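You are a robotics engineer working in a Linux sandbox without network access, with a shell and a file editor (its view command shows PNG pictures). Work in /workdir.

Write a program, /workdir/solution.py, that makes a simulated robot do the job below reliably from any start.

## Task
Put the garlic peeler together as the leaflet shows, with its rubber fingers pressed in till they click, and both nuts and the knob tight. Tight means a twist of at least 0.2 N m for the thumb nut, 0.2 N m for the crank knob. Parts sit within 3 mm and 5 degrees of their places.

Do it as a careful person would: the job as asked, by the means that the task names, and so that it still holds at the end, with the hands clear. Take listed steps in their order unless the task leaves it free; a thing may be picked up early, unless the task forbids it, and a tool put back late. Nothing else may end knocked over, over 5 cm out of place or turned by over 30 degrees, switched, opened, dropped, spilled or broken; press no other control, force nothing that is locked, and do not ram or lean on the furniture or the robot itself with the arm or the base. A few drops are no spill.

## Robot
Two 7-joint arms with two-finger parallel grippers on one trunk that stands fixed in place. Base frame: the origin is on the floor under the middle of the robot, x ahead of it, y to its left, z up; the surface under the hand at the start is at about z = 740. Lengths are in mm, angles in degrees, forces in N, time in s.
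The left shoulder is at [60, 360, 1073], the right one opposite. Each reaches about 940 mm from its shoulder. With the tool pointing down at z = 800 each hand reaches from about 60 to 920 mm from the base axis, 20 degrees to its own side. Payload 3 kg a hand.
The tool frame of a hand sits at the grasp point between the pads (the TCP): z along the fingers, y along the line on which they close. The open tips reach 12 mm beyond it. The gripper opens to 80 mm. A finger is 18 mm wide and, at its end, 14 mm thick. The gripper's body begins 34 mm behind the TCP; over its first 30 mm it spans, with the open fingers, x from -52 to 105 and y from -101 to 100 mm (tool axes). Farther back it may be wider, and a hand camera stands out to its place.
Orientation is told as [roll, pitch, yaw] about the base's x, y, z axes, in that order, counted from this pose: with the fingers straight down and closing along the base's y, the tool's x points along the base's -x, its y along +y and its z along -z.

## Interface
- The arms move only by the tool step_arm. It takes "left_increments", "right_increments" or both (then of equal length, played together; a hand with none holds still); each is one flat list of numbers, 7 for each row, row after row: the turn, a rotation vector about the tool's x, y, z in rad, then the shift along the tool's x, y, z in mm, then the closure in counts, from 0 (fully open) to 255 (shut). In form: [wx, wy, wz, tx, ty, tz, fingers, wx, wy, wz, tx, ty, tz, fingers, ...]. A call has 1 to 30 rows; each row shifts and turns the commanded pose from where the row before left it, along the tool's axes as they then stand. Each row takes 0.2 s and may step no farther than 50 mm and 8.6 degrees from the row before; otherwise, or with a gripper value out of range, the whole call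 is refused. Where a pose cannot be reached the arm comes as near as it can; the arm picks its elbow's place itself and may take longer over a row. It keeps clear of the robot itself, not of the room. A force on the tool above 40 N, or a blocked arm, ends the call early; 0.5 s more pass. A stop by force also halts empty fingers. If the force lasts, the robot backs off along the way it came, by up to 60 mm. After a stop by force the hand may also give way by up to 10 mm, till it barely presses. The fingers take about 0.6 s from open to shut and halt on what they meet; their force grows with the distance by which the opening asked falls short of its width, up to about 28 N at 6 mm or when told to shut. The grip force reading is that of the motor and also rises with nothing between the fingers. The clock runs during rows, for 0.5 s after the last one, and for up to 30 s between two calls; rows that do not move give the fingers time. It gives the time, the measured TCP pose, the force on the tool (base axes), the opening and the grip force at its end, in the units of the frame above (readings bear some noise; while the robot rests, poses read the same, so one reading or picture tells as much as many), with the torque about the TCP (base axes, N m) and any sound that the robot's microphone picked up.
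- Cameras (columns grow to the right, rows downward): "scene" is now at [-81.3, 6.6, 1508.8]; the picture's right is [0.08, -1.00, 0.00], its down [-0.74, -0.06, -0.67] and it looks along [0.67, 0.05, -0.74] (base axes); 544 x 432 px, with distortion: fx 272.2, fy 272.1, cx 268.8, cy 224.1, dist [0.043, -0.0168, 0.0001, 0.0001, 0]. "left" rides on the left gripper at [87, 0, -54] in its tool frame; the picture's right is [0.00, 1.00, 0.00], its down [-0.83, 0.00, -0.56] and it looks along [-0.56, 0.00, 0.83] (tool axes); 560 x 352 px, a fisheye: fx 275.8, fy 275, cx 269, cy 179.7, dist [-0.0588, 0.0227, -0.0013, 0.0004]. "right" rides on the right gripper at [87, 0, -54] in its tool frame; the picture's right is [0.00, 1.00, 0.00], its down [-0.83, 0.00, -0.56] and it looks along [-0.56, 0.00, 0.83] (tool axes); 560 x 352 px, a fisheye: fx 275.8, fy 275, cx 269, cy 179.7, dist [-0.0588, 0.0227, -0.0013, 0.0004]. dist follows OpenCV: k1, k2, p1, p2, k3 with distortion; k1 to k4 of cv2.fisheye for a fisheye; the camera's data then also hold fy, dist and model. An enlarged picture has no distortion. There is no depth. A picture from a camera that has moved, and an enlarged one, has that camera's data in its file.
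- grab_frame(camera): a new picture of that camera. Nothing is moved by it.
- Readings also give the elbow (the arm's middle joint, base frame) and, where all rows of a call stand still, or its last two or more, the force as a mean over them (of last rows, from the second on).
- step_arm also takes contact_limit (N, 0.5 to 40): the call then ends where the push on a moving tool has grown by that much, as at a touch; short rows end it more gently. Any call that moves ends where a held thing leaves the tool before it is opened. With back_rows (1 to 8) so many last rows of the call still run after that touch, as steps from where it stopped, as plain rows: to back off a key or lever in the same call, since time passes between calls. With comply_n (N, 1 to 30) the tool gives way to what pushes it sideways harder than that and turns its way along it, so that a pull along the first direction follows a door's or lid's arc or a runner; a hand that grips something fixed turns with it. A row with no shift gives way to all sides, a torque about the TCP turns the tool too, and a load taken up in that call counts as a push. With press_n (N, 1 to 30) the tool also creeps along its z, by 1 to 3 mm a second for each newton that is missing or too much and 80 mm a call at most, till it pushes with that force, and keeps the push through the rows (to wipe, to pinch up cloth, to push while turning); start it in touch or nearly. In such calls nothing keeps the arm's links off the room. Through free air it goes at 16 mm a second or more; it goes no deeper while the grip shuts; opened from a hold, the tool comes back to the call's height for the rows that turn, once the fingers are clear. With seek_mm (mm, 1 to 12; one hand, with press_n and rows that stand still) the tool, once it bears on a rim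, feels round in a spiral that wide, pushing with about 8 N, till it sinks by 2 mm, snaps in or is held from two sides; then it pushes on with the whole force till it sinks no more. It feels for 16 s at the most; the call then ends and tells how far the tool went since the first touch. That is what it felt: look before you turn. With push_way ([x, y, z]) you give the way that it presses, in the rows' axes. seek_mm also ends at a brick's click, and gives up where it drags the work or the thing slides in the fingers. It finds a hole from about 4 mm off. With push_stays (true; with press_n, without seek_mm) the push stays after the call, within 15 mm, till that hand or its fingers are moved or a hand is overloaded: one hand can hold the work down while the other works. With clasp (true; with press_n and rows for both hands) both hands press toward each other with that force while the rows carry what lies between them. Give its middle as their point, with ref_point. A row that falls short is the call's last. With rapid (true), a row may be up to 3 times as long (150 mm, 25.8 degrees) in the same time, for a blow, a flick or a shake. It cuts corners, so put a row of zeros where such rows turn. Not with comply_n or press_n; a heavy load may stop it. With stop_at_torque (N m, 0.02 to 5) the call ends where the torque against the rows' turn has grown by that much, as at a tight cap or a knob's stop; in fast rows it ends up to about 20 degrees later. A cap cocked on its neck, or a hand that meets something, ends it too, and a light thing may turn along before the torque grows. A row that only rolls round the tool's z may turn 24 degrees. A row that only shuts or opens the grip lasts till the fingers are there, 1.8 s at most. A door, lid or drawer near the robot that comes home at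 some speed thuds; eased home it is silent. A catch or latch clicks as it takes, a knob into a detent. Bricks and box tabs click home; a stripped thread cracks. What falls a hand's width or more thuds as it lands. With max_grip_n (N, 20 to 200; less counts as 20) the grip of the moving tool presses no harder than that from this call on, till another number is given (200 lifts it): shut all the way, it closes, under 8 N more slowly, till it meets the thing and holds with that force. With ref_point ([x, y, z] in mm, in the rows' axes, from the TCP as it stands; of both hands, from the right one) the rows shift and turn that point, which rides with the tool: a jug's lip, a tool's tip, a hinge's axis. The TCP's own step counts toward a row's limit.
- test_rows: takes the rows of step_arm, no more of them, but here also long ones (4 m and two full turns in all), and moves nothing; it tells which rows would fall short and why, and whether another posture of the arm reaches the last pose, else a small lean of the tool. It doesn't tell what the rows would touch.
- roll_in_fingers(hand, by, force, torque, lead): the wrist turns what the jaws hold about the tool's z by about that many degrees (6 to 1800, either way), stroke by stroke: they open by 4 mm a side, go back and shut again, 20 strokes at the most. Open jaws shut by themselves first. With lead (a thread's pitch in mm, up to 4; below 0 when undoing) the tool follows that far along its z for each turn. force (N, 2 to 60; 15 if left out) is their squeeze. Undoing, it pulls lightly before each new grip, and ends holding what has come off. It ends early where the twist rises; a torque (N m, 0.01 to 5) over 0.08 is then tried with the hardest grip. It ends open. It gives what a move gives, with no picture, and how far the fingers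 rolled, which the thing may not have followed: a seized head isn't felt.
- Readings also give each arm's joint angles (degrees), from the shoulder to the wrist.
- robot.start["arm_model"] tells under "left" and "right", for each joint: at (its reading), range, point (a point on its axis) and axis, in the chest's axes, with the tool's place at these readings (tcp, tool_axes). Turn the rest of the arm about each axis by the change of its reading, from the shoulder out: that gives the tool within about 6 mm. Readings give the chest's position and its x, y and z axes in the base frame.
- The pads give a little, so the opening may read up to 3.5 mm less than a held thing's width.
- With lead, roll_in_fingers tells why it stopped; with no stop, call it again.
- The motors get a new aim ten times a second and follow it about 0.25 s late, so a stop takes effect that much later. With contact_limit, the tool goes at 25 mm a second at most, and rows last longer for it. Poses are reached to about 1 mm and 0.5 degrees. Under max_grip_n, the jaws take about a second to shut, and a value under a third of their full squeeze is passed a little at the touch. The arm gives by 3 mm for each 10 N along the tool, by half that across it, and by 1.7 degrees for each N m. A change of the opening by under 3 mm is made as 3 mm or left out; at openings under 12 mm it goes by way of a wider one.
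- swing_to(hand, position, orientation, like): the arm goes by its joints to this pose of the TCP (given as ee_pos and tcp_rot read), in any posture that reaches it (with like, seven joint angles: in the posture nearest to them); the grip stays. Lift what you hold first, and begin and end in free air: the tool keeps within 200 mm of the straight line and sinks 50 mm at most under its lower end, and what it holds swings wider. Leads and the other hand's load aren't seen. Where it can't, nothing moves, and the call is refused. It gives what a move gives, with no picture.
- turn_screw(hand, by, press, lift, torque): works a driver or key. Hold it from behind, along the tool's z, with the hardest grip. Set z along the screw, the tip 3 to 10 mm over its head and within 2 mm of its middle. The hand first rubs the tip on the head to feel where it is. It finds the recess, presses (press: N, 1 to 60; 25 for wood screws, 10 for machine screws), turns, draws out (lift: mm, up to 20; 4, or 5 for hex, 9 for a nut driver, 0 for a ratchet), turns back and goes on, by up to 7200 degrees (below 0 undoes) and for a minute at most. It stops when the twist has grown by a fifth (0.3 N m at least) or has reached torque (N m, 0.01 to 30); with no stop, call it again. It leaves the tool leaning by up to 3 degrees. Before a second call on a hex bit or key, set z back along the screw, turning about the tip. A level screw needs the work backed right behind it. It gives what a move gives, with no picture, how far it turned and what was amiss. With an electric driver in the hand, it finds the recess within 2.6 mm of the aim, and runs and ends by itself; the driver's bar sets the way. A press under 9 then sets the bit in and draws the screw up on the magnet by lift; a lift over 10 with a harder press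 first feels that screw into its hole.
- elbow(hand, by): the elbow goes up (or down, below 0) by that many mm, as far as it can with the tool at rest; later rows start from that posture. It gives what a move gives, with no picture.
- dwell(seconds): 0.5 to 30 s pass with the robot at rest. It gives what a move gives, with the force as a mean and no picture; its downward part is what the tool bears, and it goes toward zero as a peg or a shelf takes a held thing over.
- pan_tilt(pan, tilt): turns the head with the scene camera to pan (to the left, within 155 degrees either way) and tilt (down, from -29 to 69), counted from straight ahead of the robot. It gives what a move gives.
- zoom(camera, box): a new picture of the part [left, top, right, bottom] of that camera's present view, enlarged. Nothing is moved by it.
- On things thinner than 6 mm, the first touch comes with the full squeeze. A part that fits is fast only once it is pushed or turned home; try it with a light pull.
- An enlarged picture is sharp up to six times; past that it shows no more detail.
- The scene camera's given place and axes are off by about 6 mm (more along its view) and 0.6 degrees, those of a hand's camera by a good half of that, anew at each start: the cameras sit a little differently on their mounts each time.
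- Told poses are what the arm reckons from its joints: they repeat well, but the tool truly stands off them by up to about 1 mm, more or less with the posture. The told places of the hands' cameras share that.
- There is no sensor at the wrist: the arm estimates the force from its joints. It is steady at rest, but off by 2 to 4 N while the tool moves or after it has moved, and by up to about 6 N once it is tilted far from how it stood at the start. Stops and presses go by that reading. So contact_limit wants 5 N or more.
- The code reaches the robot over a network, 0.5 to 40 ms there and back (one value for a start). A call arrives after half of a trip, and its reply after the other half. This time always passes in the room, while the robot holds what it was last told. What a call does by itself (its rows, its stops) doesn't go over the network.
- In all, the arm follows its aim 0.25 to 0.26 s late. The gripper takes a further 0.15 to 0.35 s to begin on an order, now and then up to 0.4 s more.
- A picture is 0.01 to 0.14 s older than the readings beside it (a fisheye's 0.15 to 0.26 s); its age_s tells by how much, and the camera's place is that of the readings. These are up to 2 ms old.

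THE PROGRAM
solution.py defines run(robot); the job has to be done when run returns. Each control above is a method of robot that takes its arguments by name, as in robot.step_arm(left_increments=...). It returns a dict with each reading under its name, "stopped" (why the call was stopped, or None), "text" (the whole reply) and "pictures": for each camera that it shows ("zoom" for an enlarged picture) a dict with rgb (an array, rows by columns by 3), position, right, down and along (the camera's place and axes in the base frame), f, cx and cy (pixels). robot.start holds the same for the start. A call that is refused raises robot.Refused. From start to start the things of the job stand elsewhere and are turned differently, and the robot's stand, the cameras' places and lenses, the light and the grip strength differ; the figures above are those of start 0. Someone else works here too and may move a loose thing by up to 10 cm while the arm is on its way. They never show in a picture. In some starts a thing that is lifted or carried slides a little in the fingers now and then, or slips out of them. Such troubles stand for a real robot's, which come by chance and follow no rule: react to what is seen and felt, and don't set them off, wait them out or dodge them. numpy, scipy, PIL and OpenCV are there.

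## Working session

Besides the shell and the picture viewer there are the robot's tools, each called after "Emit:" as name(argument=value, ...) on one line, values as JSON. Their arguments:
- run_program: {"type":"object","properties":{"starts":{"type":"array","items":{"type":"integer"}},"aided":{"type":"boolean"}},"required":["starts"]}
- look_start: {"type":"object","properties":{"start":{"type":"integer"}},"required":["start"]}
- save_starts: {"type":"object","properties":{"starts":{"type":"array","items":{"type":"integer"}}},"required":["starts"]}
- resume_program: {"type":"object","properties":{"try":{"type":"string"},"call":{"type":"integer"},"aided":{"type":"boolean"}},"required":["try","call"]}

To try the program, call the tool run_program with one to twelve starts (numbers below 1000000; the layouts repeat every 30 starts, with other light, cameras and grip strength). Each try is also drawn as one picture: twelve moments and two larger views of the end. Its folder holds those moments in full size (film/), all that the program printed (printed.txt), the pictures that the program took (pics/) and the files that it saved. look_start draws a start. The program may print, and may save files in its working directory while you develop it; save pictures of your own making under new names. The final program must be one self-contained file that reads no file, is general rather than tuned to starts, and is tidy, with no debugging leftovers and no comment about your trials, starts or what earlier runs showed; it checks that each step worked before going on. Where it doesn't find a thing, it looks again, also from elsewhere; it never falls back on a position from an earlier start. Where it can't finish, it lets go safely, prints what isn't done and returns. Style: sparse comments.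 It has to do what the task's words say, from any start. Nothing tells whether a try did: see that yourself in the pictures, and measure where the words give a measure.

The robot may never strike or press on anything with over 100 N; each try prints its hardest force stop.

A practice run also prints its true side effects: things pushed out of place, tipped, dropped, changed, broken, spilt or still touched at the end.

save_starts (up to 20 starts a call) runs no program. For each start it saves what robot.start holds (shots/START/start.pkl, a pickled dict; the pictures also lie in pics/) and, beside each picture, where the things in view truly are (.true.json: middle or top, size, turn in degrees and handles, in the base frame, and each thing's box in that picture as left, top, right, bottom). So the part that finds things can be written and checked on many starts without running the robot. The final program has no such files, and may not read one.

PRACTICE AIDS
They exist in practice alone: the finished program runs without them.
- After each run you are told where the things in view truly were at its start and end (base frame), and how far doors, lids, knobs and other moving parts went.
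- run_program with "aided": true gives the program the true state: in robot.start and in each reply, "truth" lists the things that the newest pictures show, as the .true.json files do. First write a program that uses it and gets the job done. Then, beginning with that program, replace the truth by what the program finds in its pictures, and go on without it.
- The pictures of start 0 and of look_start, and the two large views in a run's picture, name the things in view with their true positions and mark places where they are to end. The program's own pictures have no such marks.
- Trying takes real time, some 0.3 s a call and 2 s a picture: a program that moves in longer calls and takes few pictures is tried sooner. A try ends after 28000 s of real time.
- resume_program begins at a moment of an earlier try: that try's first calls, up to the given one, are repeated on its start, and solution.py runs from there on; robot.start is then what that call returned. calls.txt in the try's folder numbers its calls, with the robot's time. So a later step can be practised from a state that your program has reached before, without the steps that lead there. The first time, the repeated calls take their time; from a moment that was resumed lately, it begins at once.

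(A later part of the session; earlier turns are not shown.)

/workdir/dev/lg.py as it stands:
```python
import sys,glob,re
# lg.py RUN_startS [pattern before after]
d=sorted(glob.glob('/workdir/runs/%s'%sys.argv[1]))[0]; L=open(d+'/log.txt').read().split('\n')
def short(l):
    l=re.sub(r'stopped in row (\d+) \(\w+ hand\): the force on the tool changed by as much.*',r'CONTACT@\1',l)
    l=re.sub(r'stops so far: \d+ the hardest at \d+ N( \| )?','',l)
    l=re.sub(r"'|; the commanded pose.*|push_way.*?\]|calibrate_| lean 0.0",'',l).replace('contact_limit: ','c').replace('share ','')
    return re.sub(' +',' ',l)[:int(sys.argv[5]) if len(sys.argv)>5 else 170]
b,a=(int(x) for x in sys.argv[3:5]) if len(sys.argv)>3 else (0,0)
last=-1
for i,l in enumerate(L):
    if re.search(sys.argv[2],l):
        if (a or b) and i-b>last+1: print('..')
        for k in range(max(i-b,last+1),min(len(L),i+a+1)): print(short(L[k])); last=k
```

```bash
cd /workdir; cat src/d_arm.py src/e_plan.py
```

```text
# ---------------------------------------------------------------- moving

def facing(yaw, pitch=0.0, roll=0.0):
    return turn('z', yaw) @ turn('y', pitch) @ turn('x', roll) @ np.diag([-1.0, 1.0, -1.0, 1.0])


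def crust(low, high, step):
    axes = [np.linspace(a, b, int((b - a) / step) + 2) for a, b in zip(low, high)]
    grid = np.stack(np.meshgrid(*axes), -1).reshape(-1, 3)
    return grid[((grid == low) | (grid == high)).any(1)]


PALM = np.vstack([crust((-22, -101, -64), (22, 101, -34), 7), crust((-32, -101, -100), (32, 101, -64), 9),
                  crust((-53, -19, -88), (-22, 19, -42), 7), crust((22, -24, -90), (105, 24, -34), 7),
                  crust((-50, -95, -160), (50, 95, -100), 14), crust((-60, -60, -300), (60, 60, -160), 25)])
PALM_IN_VIEW = oblong(200, 100, 50) + (0, 137, 0)
AT_EASE = [-35, -32, -23, 143, -12, 67, -20]
JAW = np.vstack([crust((-9, 0, -8), (9, 14, 12), 4), crust((-10.5, 0, -34), (10.5, 24, -12), 5)])


def jaws(opening):
    return [(JAW + (0, opening / 2, 0)) * (1, side, 1) for side in (1, -1)]


class Cell:
    """The robot and what is known of the table before it."""

    def __init__(self, robot):
        self.robot = robot
        self.reading = robot.start
        self.things = []
        self.strayed = set()
        self.doubts = defaultdict(list)
        self.snapped = False
        self.luck = np.random.default_rng(0)
        self.scene = Camera('scene')
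        self.head = np.array(robot.start['pictures']['scene']['position'])
        self.arms = [Arm(self, 'left'), Arm(self, 'right')]

    def call(self, control, **arguments):
        self.reading = getattr(self.robot, control)(**arguments)
        self.snapped |= 'snap' in self.reading['text'].partition('heard:')[2]
        return self.reading

    def zoom(self, camera, low, high):
        reply = self.robot.zoom(camera=camera.name, box=[float(v) for v in (*low, *high)])
        return reply['pictures']['zoom']

    def all(self, kind):
        return [thing for thing in self.things if thing.kind == kind]

    def gap(self, points, ignore=()):
        """The distance from the points to the nearest thing, up to 30."""
        gap = 30.0
        low, high = points.min(0), points.max(0)
        for thing in self.things:
            first, last = thing.bounds + [[-max(gap, 0)], [max(gap, 0)]]
            if thing not in ignore and (low < last).all() and (high > first).all():
                near = points[((points > first) & (points < last)).all(1)]
                gap = min(gap, thing.distance(near).min()) if len(near) else gap
        return gap

    def clearance(self, tool, opening, ignore=()):
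        palm, tips = apply(tool, PALM), apply(tool, np.vstack(jaws(opening)))
        if tips[:, 2].min() < TABLE - 1:
            return -1.0
        return min(self.gap(palm, ignore) - 2, palm[:, 2].min() - TABLE, self.gap(tips, ignore))


class Arm:
    def __init__(self, cell, side):
        self.cell, self.side = cell, side
        self.sign = 1 if side == 'left' else -1
        start = cell.robot.start
        model = start['arm_model'][side]
        self.lens = start['pictures'][side]
        self.camera = Camera(side)
        self.eyes = [inv(self.pose) @ camera_pose(self.lens)]
        self.zero, self.limits, self.axes = (np.array(model[k], float) for k in ('at', 'range', 'axis'))
        self.pivots = np.array(model['point']) + start['chest position']
        self.home = self.aim = self.pose
        self.counts = 0
        self.load = self.hold = None
        self.girth = 0.0
        self.parked = False
        self.shunned = []

    def read(self, name):
        return self.cell.reading[f'{self.side}_{name}']

    @property
    def pose(self):
        roll, pitch, yaw = self.read('tcp_rot')
        return shift(*self.read('ee_pos')) @ facing(yaw, pitch, roll)

    @property
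    def width(self):
        return self.read('grip_width')

    @property
    def other(self):
        return self.cell.arms[self.side == 'left']

    @property
    def eye(self):
        return np.mean(self.eyes, 0)

    def coordinates(self, T):
        """Radius and azimuth from the shoulder, height, tilt, and the wrist's twist from mid-range."""
        x, y, _ = T[:3, 3] - self.pivots[0]
        axis = np.cross(T[:3, 2], UP)
        tilt = axis / max(norm(axis), 1e-9) * (180 - lean(T))
        azimuth = bearing((x, y))
        twist = wrap(bearing(-(spin(-tilt) @ T)[:3, 0]) - azimuth + 45 * self.sign)
        return np.array([np.hypot(x, y), azimuth, T[2, 3], tilt[0], tilt[1], twist])

    def from_coordinates(self, c):
        x, y, _ = self.pivots[0] + turn('z', c[1])[:3, 0] * c[0]
        return shift(x, y, c[2]) @ spin([c[3], c[4], 0]) @ facing(c[5] + c[1] - 45 * self.sign)

    def chain(self, q):
        """The tool's pose, the joints' axes and points on them."""
        links = np.array([spin(vector) for vector in self.axes * (q - self.zero)[:, None]])
        links[:, :3, 3] = self.pivots - np.einsum('kij,kj->ki', links[:, :3, :3], self.pivots)
        for k in range(1, 7):
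            links[k] = links[k - 1] @ links[k]
        axes, pivots = np.einsum('kij,nkj->nki', links[:, :3, :3], np.array([self.axes, self.pivots]))
        return links[6] @ self.home, axes, pivots + links[:, :3, 3]

    def strain(self, goal):
        """How near its limits the arm is in a pose: 0 at ease, infinite out of reach."""
        radius, azimuth, _, _, _, twist = self.coordinates(goal)
        across = max(0, -self.sign * azimuth - 57) / 10
        if abs(twist) > 155 or across > 1 or norm(apply(goal, (0, 0, -207)) - self.pivots[0]) > 815:
            return np.inf
        failures = sum(norm(T[:3, 3] - goal[:3, 3]) < gap and angle_between(T, goal) < angle
                       for T, gap, angle in self.shunned)
        strain = 0.2 * (twist / 150) ** 2 + across ** 2 + 1.5 * failures
        q = np.array([-self.sign * azimuth, (radius - 520) / 6, 0, 200 - radius / 6, 0, 55, self.sign * twist - 45])
        weights = np.array([1, 1, 0.1, 1, 1, 1, 1])
        for _ in range(16):
            T, axes, pivots = self.chain(q)
            error = np.concatenate([goal[:3, 3] - T[:3, 3], 200 * rotation_vector(goal @ inv(T))])
            if norm(error) < 1:
                room = np.abs(self.limits.T - q).min(0) - (0, 0, 0, 30, 0, 0, 0) * np.array(q[3] < 90)
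                return strain + np.sum(np.square(np.maximum(0, 1 - room / 35)))
            J = np.vstack([np.cross(axes, T[:3, 3] - pivots).T, 200 * axes.T])
            step = np.degrees(weights * (J.T @ np.linalg.solve(J * weights @ J.T + 30 * np.eye(6), error)))
            q = np.clip(q + step / max(1, np.abs(step).max() / 25), self.limits[:, 0] + 5, self.limits[:, 1] - 5)
        return np.inf

    def play(self, poses, rest=0, **options):
        """Runs through the poses; tells whether it got to the end."""
        self.parked = False
        poses = list(poses)
        poses += [poses[-1] if poses else self.aim] * rest
        for k in range(0, len(poses), 30):
            rows = []
            for T in poses[k:k + 30]:
                step, self.aim = inv(self.aim) @ T, T
                rows += [*rotation_vector(step), *step[:3, 3], self.counts]
            reply = self.cell.call('step_arm', **{self.side + '_increments': [float(v) for v in rows]}, **options)
            if reply['stopped']:
                self.aim = self.pose
            self.check_load()
            if reply['stopped']:
                return False
        return True

    def check_load(self):
        if self.load:
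            self.load.pose = self.pose @ self.hold
            if self.width < 0.3 * self.girth - 1.5 or 'left the tool' in (self.cell.reading['stopped'] or ''):
                thing, self.load = self.load, None
                raise Lost(thing, 'slipped out of the fingers')

    def arc(self, start, goal, stride):
        a, b = self.coordinates(start), self.coordinates(goal)
        d = b - a
        length = np.hypot(norm(d[[0, 2]]), np.radians(d[1]) * max(a[0], b[0]))
        count = int(max(length / stride, np.hypot(norm(d[3:5]), d[1] + d[5]) / 7.5)) + 1
        return [self.from_coordinates(a + d * (k + 1) / count) for k in range(count)]

    def slide(self, way, stride=20.0, rest=2, **options):
        count = int(norm(way) / stride) + 1
        return self.play([shift(*np.multiply(way, (k + 1) / count)) @ self.aim for k in range(count)], rest, **options)

    def glide(self, goal, stride=20.0, rest=3, **options):
        self.aim = self.pose
        return self.play(self.arc(self.aim, goal, stride), rest, **options)

    def withdraw(self, distance):
        self.slide(-self.pose[:3, 2] * 30, 8, 0)
        self.slide(-self.pose[:3, 2] * (distance - 30), 40, 0)

    def press(self, force):
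        if self.slide((0, 0, -6 - force / 2), 1.5, contact_limit=force):
            self.slide(self.pose[:3, 3] - self.aim[:3, 3])

    def seek(self, force):
        self.play([], 3, press_n=force, seek_mm=3, push_way=[float(v) for v in -self.pose[2, :3]])
        self.aim = self.pose

    def twist(self):
        """Gives what lies between the jaws a quarter turn with the whole grip; tells whether the torque ended it."""
        counts = self.counts
        self.shut()
        free = self.play([self.aim @ turn('z', a) for a in range(5, 91, 5)], 2, stop_at_torque=0.55)
        self.counts = counts
        self.play([], 1)
        return not free

    def trim(self, goal, point=(0, 0, 0)):
        """Works off what the joints' friction leaves of the way to the goal."""
        for limit in (0.35, 0.5, 0.7):
            error = apply(goal, point) - apply(self.pose, point)
            if norm(error[:2]) < limit and abs(error[2]) < 1.2:
                return
            self.slide(error * 0.8)

    def room(self, tool):
        ignore = [self.load] if self.load else []
        gap = self.cell.clearance(tool, self.width, ignore)
        if self.load:
            points = apply(tool @ self.hold, self.load.cloud)
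            gap = min(gap, self.cell.gap(points, ignore), points[:, 2].min() - TABLE)
        return gap

    def travel(self, goal):
        """Goes to the goal by the lowest way that is clear."""
        if abs(self.read('joint angles')[2]) > 35:
            self.cell.call('elbow', hand=self.side, by=400)
        start = self.aim = self.pose
        routes, detours = [[goal]], []
        for height in np.arange(min(start[2, 3], goal[2, 3]) + 10, 1130, 25):
            a, b = (shift(z=max(0, height - T[2, 3])) @ T for T in (start, goal))
            routes.append([a, b, goal])
            detours.append([a, shift(x=-100) @ a, shift(x=-100) @ b, b, goal])
        for route in routes[:12] + detours[4:]:
            legs = list(zip([start] + route, route))
            checked = legs if len(legs) == 1 else legs[1:-1]
            need = min(22 if self.load else 14, 0.7 * self.room(checked[0][0]), 0.7 * self.room(checked[-1][1]))
            if (need > 6 or len(legs) == 1) and all(self.room(T) > max(need, 3)
                                                    for a, b in checked for T in self.arc(a, b, 20)):
                break
        else:
            raise Trouble(f'the {self.side} arm has no clear way')
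        path = []
        for a, b in legs:
            if norm(a - b) > 0.01:
                path += self.arc(a, b, 36 if self.load else 46) + [b]
        if self.load and len(path) > 2:
            path[-2:] = self.arc(path[-3], goal, 12)
        free = self.play(path, 3)
        for _ in range(3):
            if norm(self.pose[:3, 3] - goal[:3, 3]) < 3 and angle_between(self.pose, goal) < 1.5:
                return
            free = free and self.glide(goal)
        self.shunned.append((goal, 60, 25))
        raise Trouble(f'the {self.side} arm ' + ('falls short' if free else 'was stopped on its way'))

    def park(self):
        if self.parked:
            return
        position, yaw = [250, 700 * self.sign, 1100], 30 * self.sign
        try:
            self.travel(shift(*position) @ facing(yaw))
        except Trouble:
            self.glide(shift(z=max(0, 1020 - self.pose[2, 3])) @ self.pose)
            if self.pose[2, 3] < 960:
                raise
            self.cell.call('swing_to', hand=self.side, position=position, orientation=[0, 0, yaw], like=AT_EASE)
            self.aim = self.pose
        self.parked = True

    def open(self, opening, wait=True):
        self.load = None
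        self.counts = int(round(255 * (1 - max(opening, 14) / 80)))
        if wait:
            self.play([], 1)

    def shut(self):
        self.counts = 255
        self.play([], 1)
        self.play([], 2)
        self.girth = self.width

    def view(self, picture, tool, subject):
        blind = [apply(tool, jaw) for jaw in jaws(self.width)] + [apply(tool @ self.eye, PALM_IN_VIEW)]
        if self.load and self.load is not subject:
            blind += [apply(tool @ self.hold, solid) for solid in self.load.solids]
        if not self.other.parked:
            blind += [apply(self.other.pose, jaw) for jaw in jaws(self.other.width)]
        screens = [apply(thing.pose, solid) for thing in self.cell.things for solid in thing.solids
                   if thing not in (subject, self.load) and thing.kind != 'leaflet' and subject is not self.load]
        return View(picture, self.camera, blind, screens)

    def preview(self, tool, subject):
        right, down, along, position = (tool @ self.eye)[:3].T
        picture = dict(rgb=np.zeros((70, 130, 3)), position=position, right=right, down=down, along=along,
                       f=44.0, cx=65.0, cy=35.0)
        return self.view(picture, tool, subject)

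    def look(self, points, margin, subject):
        """An enlarged picture of the points."""
        lens = self.lens
        v = apply(inv(self.pose @ self.eye), points)
        r = np.maximum(norm(v[:, :2], axis=1), 1e-6)
        theta = np.minimum(np.arctan2(r, v[:, 2]), 1.3)
        bent = theta * np.polyval([*lens['dist'][::-1], 1], theta ** 2)
        uv = (lens['cx'], lens['cy']) + lens['f'] * v[:, :2] * (bent / r)[:, None]
        size = np.array(lens['rgb'].shape[1::-1])
        uv = np.clip(uv, (50, 0), size - (50, 0))
        half = max(47, np.ptp(uv, axis=0).max() / 2 + margin * lens['f'] / norm(v, axis=1).mean())
        half = np.minimum(half, size / 2 - (50, 0))
        middle = np.clip((uv.min(0) + uv.max(0)) / 2, half, size - half)
        picture = self.cell.zoom(self.camera, middle - half, middle + half)
        self.eyes.append(inv(self.pose) @ camera_pose(picture))
        tool = camera_pose(picture) @ inv(self.eye)
        return self.view(picture, tool, subject), tool


# ---------------------------------------------------------------- choosing grips

Grip = namedtuple('Grip', 'tool width cost')
Plan = namedtuple('Plan', 'arm grip pose goal cost')
PLAY = 10.0
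AWAY = shift()


def pinches(x, z, width, yaws=(0,), pitches=(0, 15, -12, 30), frame=np.eye(4), cost=0.0):
    rise = {p: 12 * np.cos(np.radians(p)) + 9 * np.sin(np.radians(abs(p))) - 12 for p in pitches}
    return [Grip(frame @ shift(x, 0, z + rise[p]) @ facing(yaw, p), width, cost + abs(p) / 25)
            for yaw in yaws for p in pitches]


def finger_pinches():
    """Across a lying finger or by its ends, also askew."""
    grips = []
    for skew in (0, 15, -15, 30, -30):
        width = 15 / np.cos(np.radians(skew)) + 18 * np.tan(np.radians(abs(skew)))
        for x in {0: (0, 7, -7, 13), 15: (0, 4, -4), 30: (0,)}[abs(skew)]:
            grips += pinches(x, 6.1, width, (skew, skew + 180), (0, 15, -12, 30, 42), LYING,
                             abs(skew) / 12 + abs(x) / 20)
    for skew in (0, 9, -9, 18, -18, 27, -27):
        for aside in (0, 3, -3) if abs(skew) < 20 else (0,):
            grips += pinches(aside, 6.1, 40, (0, 180), (0, 15, -12, 30), LYING @ turn('z', 90 + skew),
                             0.3 + abs(skew) / 10 + abs(aside) / 5)
    return grips


GRIPS = {
    'pan': [Grip(shift(0, 75.6 * s, 20.5) @ facing(0, 0, -17 * s), 1.5, 0) for s in (1, -1)],
    'rotor': pinches(0, 26, 28, range(0, 60, 10)),
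    'finger': pinches(-9, 6.1, 14, pitches=(0,), frame=LYING),
    'shaft': pinches(0, 59, 14, (0, 15, 30, 45), (0, 15, -12)),
    'drum': [Grip(shift(0, 67.1 * s, 71.5) @ facing(0, 44), 4.7, 0) for s in (1, -1)],
    'bar': [grip for x in (0, 20, -20, 40, -40) for grip in pinches(x, 13, 38, cost=abs(x) / 50)],
    'nut': pinches(0, 15.5, 27, pitches=(0,)),
    'bush': pinches(0, 24, 28),
    'crank': pinches(3, 13.7, 25.2, pitches=(0, -12)),
    'knob': pinches(0, 15.5, 27, pitches=(0,)),
}
# further grips that serve only to bring a part to a better place
SHIFTING_GRIPS = {
    'finger': finger_pinches(),
    'nut': pinches(0, 14, 28, (0, 15, 30, 45), (0, 15, -12, 30, 42), cost=0.2),
    'bush': pinches(0, 20, 28, pitches=(42,)),
    'crank': pinches(20, 13.7, 24, (0,), (0, -12)) + pinches(3, 13.7, 25.2, (0, 180), (15, 30))
             + pinches(HANDLE, 40, 22, range(0, 360, 30), cost=1.5),
    'knob': pinches(0, 15, 28, (0, 15, 30, 45), (0, 15, -12, 30, 42), cost=0.2),
}
# lying parts that are passed to the other hand, and its grip from their top
FROM_THE_TOP = {kind: Grip(shift(z=z) @ turn('x', 180), 14, 0) for kind, z in (('finger', 35), ('shaft', 62))}
SYMMETRY = {'pan': 15, 'rotor': 60, 'finger': 360, 'shaft': 60, 'drum': 15, 'bar': 180, 'nut': 60,
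            'bush': 15, 'crank': 360, 'knob': 60}


def tumbled_pinches(thing, pitches, yaws=(0,)):
    """Across a toppled part, with the hand's back toward the part's top."""
    _, point, width = TUMBLES[thing.kind]
    x, y, z = apply(thing.pose, point)
    heading = bearing(thing.pose[:, 2 if lean(thing.pose) < 165 else 0])
    frame = flat(x, y, max(z, thing.bounds[0, 2] + 14.5, TABLE + 13.5), heading)
    return pinches(0, 0, width, yaws, pitches, inv(thing.pose) @ frame)


def any_grip(thing):
    if toppled(thing):
        return tumbled_pinches(thing, (0, 15, -12, 30), (0, 180))
    return GRIPS[thing.kind] + SHIFTING_GRIPS.get(thing.kind, [])


def turned(T, step):
    return [T @ turn('z', a) for a in range(0, 360, step)]


def alike(thing, T):
    """The poses in which the thing looks and stands as it does in T."""
    return turned(T, SYMMETRY[thing.kind]) if abs(T[2, 2]) > 0.96 or lean(T) < 45 else [T]


def suppose(poses, question, *arguments):
    """The answer to a question if things had other poses."""
    actual = {thing: thing.pose for thing in poses}
    for thing, pose in poses.items():
        thing.pose = pose
    answer = question(*arguments)
    for thing, pose in actual.items():
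        thing.pose = pose
    return answer


def effort(arm, tool, opening, thing, rise):
    """The cost of coming straight down to a pose, to take the thing or with the thing in hand."""
    gap = 30.0
    for z in (0, 12, 28, 50, 80, 120):
        gap = min(gap, arm.cell.clearance(shift(z=z) @ tool, opening, [thing]))
        if gap < 1:
            return np.inf
    return max(arm.strain(tool), arm.strain(shift(z=rise) @ tool)) + 3 / gap


def easiest(arm, poses, grip, thing, rise=100, bound=np.inf):
    best = (bound, None)
    for strain, T in sorted(((arm.strain(T @ grip.tool), T) for T in poses), key=lambda pair: pair[0]):
        if strain + 0.1 >= best[0]:
            break
        best = min(best, (effort(arm, T @ grip.tool, grip.width + PLAY, thing, rise), T), key=lambda pair: pair[0])
    return best


def choose(arms, thing, goals, grips, rise=100):
    """The best arm and grip for bringing a thing to one of the goals, or just for lifting it."""
    best = Plan(None, None, None, None, np.inf)
    poses = alike(thing, thing.pose)
    for grip in sorted(grips, key=lambda grip: grip.cost):
        for arm in arms:
            bound = best.cost - grip.cost - 0.1
            if bound < 0.15:
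                return best
            pick, pose = easiest(arm, poses, grip, thing, bound=bound)
            if pose is None:
                continue
            place, goal = easiest(arm, goals, grip, thing, rise, bound + 0.1 - pick) if goals else (0.1, pose)
            if goal is not None:
                best = Plan(arm, grip, pose, goal, pick + place + grip.cost)
    return best if best.arm else None


def viewpoint(arm, tool, subject, shape, T):
    """A clear pose, turned like the tool if that can be, from which the camera sees the shape well and steeply."""
    centre, points = apply(T, shape.centre), apply(T, shape.points[::3])
    least = max(135, 2.3 * shape.radius)
    best = (np.inf, None)
    for yaw, extra, slant, aside in product((0, 45, -45, 90, -90, 180), (0, 35, 75, 130), (0, 12, 24),
                                            (0, 20, -20, 32, -32)):
        cost = extra / 250 + slant / 80 + abs(aside) / 120 + np.sqrt(abs(yaw) / 30)
        if cost >= best[0]:
            continue
        distance = least + extra
        angle = min(np.degrees(np.arctan(shape.radius / distance)) + 6 + slant, 45)
        ray = (turn('x', aside) @ turn('y', -angle))[:3, 2]
        U = turn('z', yaw) @ tool
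        U = shift(*(centre - apply(U, arm.eye[:3, 3] + distance * ray))) @ U
        if arm.room(U) > 12:
            cost += arm.strain(U) / 3
            if cost < best[0]:
                view = arm.preview(U, subject)
                cost += 2 * (1 - view.unhidden(points, view.project(points)).mean())
                best = min(best, (cost, U), key=lambda pair: pair[0])
    if best[1] is None:
        raise Trouble(f'there is no place from which to look at the {subject.kind}')
    return best[1]
```

```bash
cd /workdir; cat src/a_shapes.py
```

```text
"""Puts the garlic peeler together in the order of its leaflet.

Lengths are in mm and angles in degrees; poses are 4 x 4 matrices in the base frame.
"""
from collections import defaultdict, namedtuple
from itertools import product

import cv2
import numpy as np
from scipy.optimize import least_squares
from scipy.spatial import ConvexHull

TABLE = 740.0
UP = np.array([0.0, 0.0, 1.0])
inv = np.linalg.inv
norm = np.linalg.norm


class Trouble(Exception):
    """A step did not work out."""


class Lost(Trouble):
    """A thing is not where it was."""

    def __init__(self, thing, what):
        super().__init__(f'the {thing.kind} {what}')
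        self.thing = thing


# ---------------------------------------------------------------- geometry

def shift(x=0.0, y=0.0, z=0.0):
    T = np.eye(4)
    T[:3, 3] = x, y, z
    return T


def spin(vector):
    T = np.eye(4)
    T[:3, :3] = cv2.Rodrigues(np.radians(np.array(vector, float)))[0]
    return T


def rotation_vector(T):
    return cv2.Rodrigues(T[:3, :3].copy())[0].ravel()


def turn(axis, angle):
    return spin(np.eye(3)['xyz'.index(axis)] * angle)


def flat(x, y, z, yaw=0.0):
    return shift(x, y, z) @ turn('z', yaw)


def apply(T, points):
    return np.asarray(points, float) @ T[:3, :3].T + T[:3, 3]


def bearing(v):
    return np.degrees(np.arctan2(v[1], v[0]))


def wrap(angle, period=360.0):
    return (angle + period / 2) % period - period / 2


def lean(T):
    return np.degrees(np.arccos(np.clip(T[2, 2], -1, 1)))


def angle_between(A, B):
    return np.degrees(norm(rotation_vector(inv(A) @ B)))


def ring(r, z, x=0.0, y=0.0):
    a = np.linspace(0, 2 * np.pi, 12 * int(np.clip(2 + r / 5, 2, 8)), endpoint=False)
    return np.column_stack([x + r * np.cos(a), y + r * np.sin(a), np.full(len(a), z)])


def rosette(outer, inner, z):
    a = np.radians(np.arange(0, 360, 5))
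    r = inner + (outer - inner) * (1 + np.cos(6 * a)) / 2
    return np.column_stack([r * np.cos(a), r * np.sin(a), np.full(len(a), z)])


def star(profile):
    """A six-lobed body as three convex solids, one for each pair of lobes."""
    outlines = [rosette(*row) for row in profile]
    pair = np.r_[-3:4, 33:40]
    return [np.vstack([outline[pair + k] for outline in outlines]) for k in (0, 12, 24)]


def hexagon(across, z):
    a = np.radians(60 * np.arange(6))
    r = across / np.sqrt(3)
    return np.column_stack([r * np.cos(a), r * np.sin(a), np.full(6, z)])


def oblong(hx, hy, z, cut=0.01):
    corner = [(hx, hy - cut), (hx - cut, hy), (cut - hx, hy), (-hx, hy - cut)]
    return np.array([(s * x, s * y, z) for s in (1, -1) for x, y in corner])


def ridges(across, low, high):
    return list(np.stack([hexagon(across, low), hexagon(across, high)], 1))


def stack(*outlines):
    return [np.vstack(pair) for pair in zip(outlines, outlines[1:])]


def lathe(profile, x=0.0):
    return stack(*[ring(r, z, x) for r, z in profile])


def sides(outline):
    return np.stack([outline, np.roll(outline, -1, 0)], 1)


class Shape:
    """What a camera sees of a thing: convex solids for its outline, and sharp edges."""

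    def __init__(self, solids=(), edges=(), period=0):
        self.solids = list(solids)
        self.edges = np.concatenate([sides(e) if len(e) > 2 else [e] for e in edges] + [np.zeros((0, 2, 3))])
        self.points = np.vstack(self.solids + list(edges))
        self.centre = (self.points.min(0) + self.points.max(0)) / 2
        self.radius = norm(self.points - self.centre, axis=1).max()
        self.period = period
        self.faces = [ConvexHull(solid).equations for solid in self.solids if np.ptp(solid[:, 2]) > 0]

    def hides(self, points, eye):
        rays = (eye - points) / norm(eye - points, axis=1)[:, None]
        hidden = np.zeros(len(points), bool)
        for faces in self.faces:
            toward = rays @ faces[:, :3].T + 1e-12
            t = -(points @ faces[:, :3].T + faces[:, 3] + 0.05) / toward
            hidden |= np.where(toward < 0, t, 0).max(1).clip(0) < np.where(toward > 0, t, np.inf).min(1)
        return hidden


# ---------------------------------------------------------------- the parts

POST = 98.0
HANDLE = 65.6
SHAFT_HOLE = 62.0
ROTOR_HOLES = [41.0 * np.array([np.cos(a), np.sin(a)]) for a in np.radians(60 * np.arange(6))]
BLOCK_HOLES = [(x, y) for x in (-70, -30, 10) for y in (-22, 22)]
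STUD = [(4, 104), (4, 114.5), (3, 116)]
CRANK_SIDE = [(-12.5, 6.7), (-6.6, 12.6), (6.6, 12.6), (68.2, 8.6), (76, 3.1)]
CRANK_PLATE = np.array([(x, y, 11.8) for x, y in CRANK_SIDE] + [(x, -y, 11.8) for x, y in CRANK_SIDE[::-1]])
LOBED = star([(14.5, 12.5, 5.8), (14.5, 12.5, 14.7), (13, 11.2, 16)]) + lathe([(13, 4.4), (12.5, 14.7), (11.2, 16)])
CAP = lathe([(10.3, 16), (10.3, 17.4), (9.1, 18.5)])
COLLAR = lathe([(8, 0), (8, 5)])
RIBS = [(r, z + dz) for z in (14, 20, 26, 32) for r, dz in ((6.1, -2), (7.05, 0), (6.1, 2))]

SHAPES = {
    'base': Shape(sum((lathe([(8, 60), (8, 92), (4, 92)] + STUD, x) for x in (-POST, POST)), []),
                  [oblong(115, 65, 14)] + [ring(r, z, x) for x in (-POST, POST)
                                           for r, z in ((8, 92), (3, 116))], 180),
    'boss': Shape([], [ring(14, 22), ring(11, 25), ring(3.25, 42)]),
    'stud': Shape(lathe(STUD), [ring(3, 116)]),
    'bearing': Shape([], [ring(10.35, 10)]),
    'pan': Shape([], [ring(77, 22), ring(75.8, 22), ring(14.3, 2.5)]),
    'rotor': Shape([], [ring(61, 10), ring(13.9, 34.6), hexagon(12.6, 34.6)]
                   + [ring(4.22, 10, *h) for h in ROTOR_HOLES], 60),
    'finger': Shape(lathe([(2.8, 0), (4, 2), (4, 8), (7.9, 8), (7.9, 11), (6.1, 11)] + RIBS
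                          + [(5.8, 38), (3.8, 40)])),
    'shaft': Shape(stack(hexagon(12, 2), hexagon(12, 14)) + lathe([(7, 14), (7, 64)])
                   + stack(hexagon(11, 64), hexagon(11, 74.3), hexagon(8.6, 75.5))
                   + lathe([(4, 75.5), (4, 86.2), (3, 87.5)]),
                   [ring(7, 64), hexagon(11, 64), hexagon(11, 74.3), hexagon(8.6, 75.5), ring(3, 87.5)]
                   + ridges(11, 64, 74.3) + ridges(12, 2, 14), 60),
    'drum': Shape([], [ring(69.5, 72.5), ring(64.8, 72.5)]),
    'bar': Shape([], [oblong(113.3, 18.7, 10, 3), ring(10.35, 10)]
                 + [ring(4.22, 10, x) for x in (-POST, POST)], 180),
    'nut': Shape(LOBED, [rosette(13, 11.2, 16), rosette(4.3, 3.75, 16)], 60),
    'bush': Shape(lathe([(9.3, 0.5), (10, 1.5), (10, 10), (14, 10), (14, 18)]), [ring(14, 18), ring(8.27, 18)]),
    'crank': Shape(lathe([(9.8, 18.2), (11.3, 38.2), (9, 46.4)], HANDLE) + stack(CRANK_PLATE - 11.5 * UP, CRANK_PLATE),
                   [hexagon(12.6, 12), ring(9, 46.4, HANDLE)] + [CRANK_PLATE[[k - 1, k]] for k in (-1, 0, 1)], 360),
    'knob': Shape(LOBED + CAP, [rosette(13, 11.2, 16), ring(9.1, 18.5)], 60),
    'block': Shape([], [oblong(90, 40, 20, 2.5)] + [ring(4.4, 20, *h) for h in BLOCK_HOLES], 360),
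}
TOPPLED_SHAPES = {
    'nut': Shape(LOBED + COLLAR, [rosette(4.3, 3.75, 16), ring(4.1, 0)], 60),
    'knob': Shape(LOBED + COLLAR + CAP + lathe([(9.1, 18.5), (6, 19.5), (2, 20)]), [ring(4.1, 0)], 60),
}


def shape_of(kind, pose):
    return TOPPLED_SHAPES[kind] if kind in TOPPLED_SHAPES and lean(pose) > 25 else SHAPES.get(kind)


def box(hx, hy, low, high, x=0.0):
    return x, hx, hy, 0.0, 0.0, low, high


def rod(r, low, high, x=0.0, bore=0.0):
    return x, 0.0, 0.0, bore, r, low, high


BODIES = {
    'base': [box(115, 65, 0, 14), rod(14, 14, 25), rod(5, 25, 42)]
            + [rod(r, low, high, x) for x in (-POST, POST) for r, low, high in ((8, 14, 92), (4, 92, 116))],
    'pan': [rod(70, 0, 2.5), rod(74, 2.5, 11, bore=68), rod(77, 11, 22, bore=71)],
    'rotor': [rod(61, 0, 10), rod(14, 10, 35)],
    'finger': [rod(4, 0, 8), rod(7.5, 8, 40)],
    'shaft': [rod(7, 0, 75), rod(4, 75, 88)],
    'drum': [rod(69.5, 0, 72.5, bore=64.8)],
    'bar': [box(113.5, 19, 0, 10)],
    'rails': [box(5, 28, 0, 18, x) for x in (-56, 56)] + [box(56, 5, 0, 8)],
    'nut': [rod(14, 0, 16)],
    'bush': [rod(10, 0, 10), rod(14, 10, 18)],
    'crank': [box(44, 12.6, 0, 12, 32), rod(11.5, 12, 48, HANDLE)],
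    'knob': [rod(14, 0, 19)],
    'block': [box(90, 40, 0, 20)],
    'leaflet': [box(20, 240, 0, 305, 20)],
}


class Thing:
    """A part or an obstacle where it was last seen."""

    def __init__(self, kind, pose):
        self.kind = kind
        self.body = np.array(BODIES[kind], float)
        self.fitted = self.seen = False
        self.riders = []
        self.solids = []
        cloud = []
        for x, hx, hy, bore, r, low, high in self.body:
            outlines = [ring(r, z, x) if r else oblong(hx, hy, z) + (x, 0, 0) for z in (low, high)]
            self.solids += [] if bore else stack(*outlines)
            cloud += [a + t * (b - a) for a, b in sides(outlines[0]) for t in np.arange(0, 1, 8 / norm(b - a))]
            cloud += list(outlines[1])
            grid = np.mgrid[-hx - r:hx + r:9, -hy - r:hy + r:9].reshape(2, -1).T
            cloud += [(x + u, v, 0) for u, v in grid if not low and corner_distance(abs(u) - hx, abs(v) - hy) < r - 3]
        self.cloud = np.array(cloud)
        self.radius = norm(self.cloud, axis=1).max()
        self.pose = self.origin = pose

    @property
    def pose(self):
        return self._pose

    @pose.setter
    def pose(self, T):
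        cloud = apply(T, self.cloud)
        self.shape = shape_of(self.kind, T)
        self._pose, self.bounds = T, np.array([cloud.min(0) - 1, cloud.max(0) + 1])

    @property
    def place(self):
        return self.pose[:3, 3]

    def move(self, pose):
        for rider in self.riders:
            rider.move(pose @ inv(self.pose) @ rider.pose)
        self.pose = pose

    def distance(self, points):
        px, py, pz = apply(inv(self.pose), points).T[..., None]
        x, hx, hy, bore, r, low, high = self.body.T
        across = np.maximum(corner_distance(np.abs(px - x) - hx, np.abs(py) - hy) - r, bore - np.hypot(px - x, py))
        return corner_distance(across, np.maximum(low - pz, pz - high)).min(1)


def corner_distance(a, b):
    return np.hypot(np.maximum(a, 0), np.maximum(b, 0)) + np.minimum(np.maximum(a, b), 0)


LYING = shift(z=20) @ turn('y', -92.2)
SAGGING = shift(14) @ turn('y', 5.5) @ shift(-14)
# how a part may lie after a fall, and the round section by which it is picked up then: a point on its axis, its width
LOBED_STANCES = [turn('x', 180)] + [turn('x', a) @ turn('z', b) for a in (90, 38) for b in (0, 30)]
TUMBLES = {
    'shaft': ([turn('y', 90) @ turn('z', a) for a in (0, 30)], (0, 0, 24), 14),
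    'nut': (LOBED_STANCES, (0, 0, 14), 27),
    'knob': (LOBED_STANCES, (0, 0, 15), 27),
    'bush': ([turn('x', 90), turn('x', 68), turn('x', 180)], (0, 0, 17), 28),
    'crank': ([turn('x', 90), turn('x', -90), turn('y', 152)], (HANDLE, 0, 36), 22),
}


def resting(kind, x, y, yaw):
    """The pose of a thing as it lies on the table."""
    if kind in ('finger', 'shaft'):
        return flat(x, y, TABLE + 7.4, yaw) @ inv(LYING) @ shift(z=-24 * (kind == 'shaft'))
    return flat(x, y, TABLE, yaw)


def set_down(thing, T):
    """The thing, turned like T, on the table over the origin."""
    cloud = apply(T, thing.cloud)
    return shift(*-(cloud.min(0) + cloud.max(0))[:2] / 2, TABLE - cloud[:, 2].min()) @ T


def toppled(thing):
    return thing.kind in TUMBLES and lean(thing.pose) > 45
```

```bash
cd /workdir; python dev/lg.py 031_start16 'bar is out' 25 3 200 | head -120
```

```text
..
 [67] r check_hold finger 0.50 d[-0.3 -0. 0.2] r[-0.2 0.2 -0.5] -> [571.3 112.3 782.5] yaw -137.1 lean 0.6
 [68] r check_hold finger 0.74 d[-4.5 2.2 0. ] r[-0.4 -0. -4.3] -> [572.4 113.5 780.6] yaw -137.5 lean 4.2
 TRUTH {name: rubber finger, centre: [576.0, 194.0, 790.0], yaw: 11.0, tilt: 3, foot_top_z: [770.0, 811.0]}
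 #308 t537 r {c9} p[569.6 109.5 808.9] e[0.5 0.4 5.4] F[-1 0 -1] w12.2 CONTACT@9
 > lower left [ 0.7 -0.3 4.5] tilt 0.1 F[-1.3, 0.1, -0.8]
 #309 t554 r {press_n: 30 seek_mm: 3 } p[570.3 113.2 808.2] e[0.7 3.7 -0.7] F[-2 -2 5] w12.3 the right tool went since the first touch: [0.6 3.8 -0.4]
 [69] r check_hold finger 0.69 d[ 2.5 -0. -0.1] r[ 0.6 1.4 -0.1] -> [570.3 111.7 779.1] yaw -137.4 lean 1.8
 [70] r check_hold finger 0.67 d[ 3.1 -2.7 -0. ] r[ 0.3 -0. -5.9] -> [567.5 109.4 781.4] yaw -137.4 lean 6.0
 TRUTH {name: rubber finger, centre: [568.0, 161.0, 844.0], yaw: 100.0, tilt: 3, foot_top_z: [824.0, 865.0]}
 [71] r spot rotor 0.89 d[-0.7 0.8 -0.2] r[-0. -0. 1.] -> [572.7 154.4 764.8] yaw -91.5
 [72] r check_hold finger 0.73 d[-0.7 0.1 -0.1] r[-0. 1.7 -0.6] -> [570.8 113.4 783. ] yaw -45.9 lean 1.7
 #318 t568 r {c9} p[573.6 112.2 808.4] e[0.3 -0.0 5.6] F[0 0 0] w12.3 CONTACT@11
 > lower left [ 0.3 -0.1 4. ] tilt 0.2 F[0.3, 0.5, -0.5]
 TRUTH {name: rubber finger, centre: [609.0, 175.0, 789.0], yaw: 65.0, tilt: 3, foot_top_z: [768.0, 810.0]}
 TRUTH {name: rubber finger, centre: [573.0, 194.0, 790.0], yaw: 15.0, tilt: 3, foot_top_z: [769.0, 810.0]}
 #319 t574 r {press_n: 30 seek_mm: 3 } p[575.1 114.1 801.8] e[1.5 1.9 -6.6] F[-1 -2 2] w12.9 the right tool went since the first touch: [1.2 2.0 -6.2] | stopped in row 3 (right hand): it sank and bear
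 #320 t576 r {c18} p[576.7 114.1 802.2] e[1.6 0.0 15.4] F[0 -2 2] w12.9 CONTACT@9
 TRUTH {name: rubber finger, centre: [608.0, 178.0, 788.0], yaw: 69.0, tilt: 3, foot_top_z: [767.0, 808.0]}
 TRUTH {name: rubber finger, centre: [570.0, 194.0, 790.0], yaw: 19.0, tilt: 3, foot_top_z: [769.0, 810.0]}
 #321 t580 r {c31} p[579.0 112.8 799.4] e[2.3 -1.3 18.7] F[-1 -4 1] w13.0 heard: snap | CONTACT@14
 > pressed snap True z -5.0 F[-0.9, -4.2, 1.1]
 TRUTH {name: rubber finger, centre: [612.0, 138.0, 787.0], yaw: -55.0, tilt: 0, foot_top_z: [767.0, 807.0]}
 TRUTH {name: rubber finger, centre: [579.0, 114.0, 787.0], yaw: 101.0, tilt: 0, foot_top_z: [767.0, 807.0]}
 TRUTH {name: rubber finger, centre: [570.0, 195.0, 787.0], yaw: 19.0, tilt: 0, foot_top_z: [767.0, 807.0]}
== step 6 finger call 324 t 584 real 683
 !! Trouble(the bar is out of reach) make_room:1507 < set_aside:1486 < clear_ahead:1581 < fetch:1589 < fit:1765
Trouble: the bar is out of reach
 #329 t596 dwell r {seconds: 0.5} p[250.2 -700.8 1100.3] e[0.2 -0.8 0.3] F[-1 1 -2] w24.0 
 > things [(leaflet, [773, 136]), (bar, [463, 150]), (rails, [463, 150]), (block, [401, -76]), (shaft, [404, -138]), (drum, [548, -164]), (finger, [535, -17]), (finger, [317, -92]), (knob, [408, 164])
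 !! Trouble(the bar is out of reach) make_room:1507 < set_aside:1486 < clear_ahead:1581 < fetch:1589 < fit:1765
Trouble: the bar is out of reach
 #338 t602 dwell r {seconds: 0.5} p[250.2 -700.8 1100.3] e[0.2 -0.8 0.3] F[-1 2 -2] w24.0 
 > things [(leaflet, [773, 136]), (bar, [463, 150]), (rails, [463, 150]), (block, [401, -76]), (shaft, [404, -138]), (drum, [548, -164]), (finger, [535, -17]), (finger, [317, -92]), (knob, [408, 164])
 !! Trouble(the bar is out of reach) make_room:1507 < set_aside:1486 < clear_ahead:1581 < fetch:1589 < fit:1765
Trouble: the bar is out of reach
 #347 t609 dwell r {seconds: 0.5} p[250.2 -700.8 1100.3] e[0.2 -0.8 0.3] F[-1 2 -2] w24.0 
 > things [(leaflet, [773, 136]), (bar, [463, 150]), (rails, [463, 150]), (block, [401, -76]), (shaft, [404, -138]), (drum, [548, -164]), (finger, [535, -17]), (finger, [317, -92]), (knob, [408, 164])
 !! Trouble(the bar is out of reach) make_room:1507 < set_aside:1486 < clear_ahead:1581 < fetch:1589 < fit:1765
Trouble: the bar is out of reach
 #356 t615 dwell r {seconds: 0.5} p[250.2 -700.8 1100.3] e[0.2 -0.8 0.3] F[-1 1 -2] w24.0 
 > things [(leaflet, [773, 136]), (bar, [463, 150]), (rails, [463, 150]), (block, [401, -76]), (shaft, [404, -138]), (drum, [548, -164]), (finger, [535, -17]), (finger, [317, -92]), (knob, [408, 164])
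 !! Trouble(the bar is out of reach) make_room:1507 < set_aside:1486 < clear_ahead:1581 < fetch:1589 < fit:1765
Trouble: the bar is out of reach
 #365 t621 dwell r {seconds: 0.5} p[250.2 -700.8 1100.3] e[0.2 -0.8 0.3] F[-1 2 -2] w24.0 
 > things [(leaflet, [773, 136]), (bar, [463, 150]), (rails, [463, 150]), (block, [401, -76]), (shaft, [404, -138]), (drum, [548, -164]), (finger, [535, -17]), (finger, [317, -92]), (knob, [408, 164])
 !! Trouble(the bar is out of reach) make_room:1507 < set_aside:1486 < clear_ahead:1581 < fetch:1589 < fit:1765
Trouble: the bar is out of reach
 #374 t627 dwell r {seconds: 0.5} p[250.2 -700.8 1100.3] e[0.2 -0.8 0.3] F[-1 2 -2] w24.0 
 > things [(leaflet, [773, 136]), (bar, [463, 150]), (rails, [463, 150]), (block, [401, -76]), (shaft, [404, -138]), (drum, [548, -164]), (finger, [535, -17]), (finger, [317, -92]), (knob, [408, 164])
 !! Trouble(the bar is out of reach) make_room:1507 < set_aside:1486 < clear_ahead:1581 < fetch:1589 < fit:1765
Trouble: the bar is out of reach
 #383 t633 dwell r {seconds: 0.5} p[250.2 -700.8 1100.3] e[0.2 -0.8 0.3] F[-1 2 -2] w24.0 
 > things [(leaflet, [773, 136]), (bar, [463, 150]), (rails, [463, 150]), (block, [401, -76]), (shaft, [404, -138]), (drum, [548, -164]), (finger, [535, -17]), (finger, [317, -92]), (knob, [408, 164])
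 !! Trouble(the bar is out of reach) make_room:1507 < set_aside:1486 < clear_ahead:1581 < fetch:1589 < fit:1765
Trouble: the bar is out of reach
step 6 Traceback (most recent call last):
 File "solution.py", line 1938, in run
 job.persist(_traced(job.fit),STEPS[i])
```

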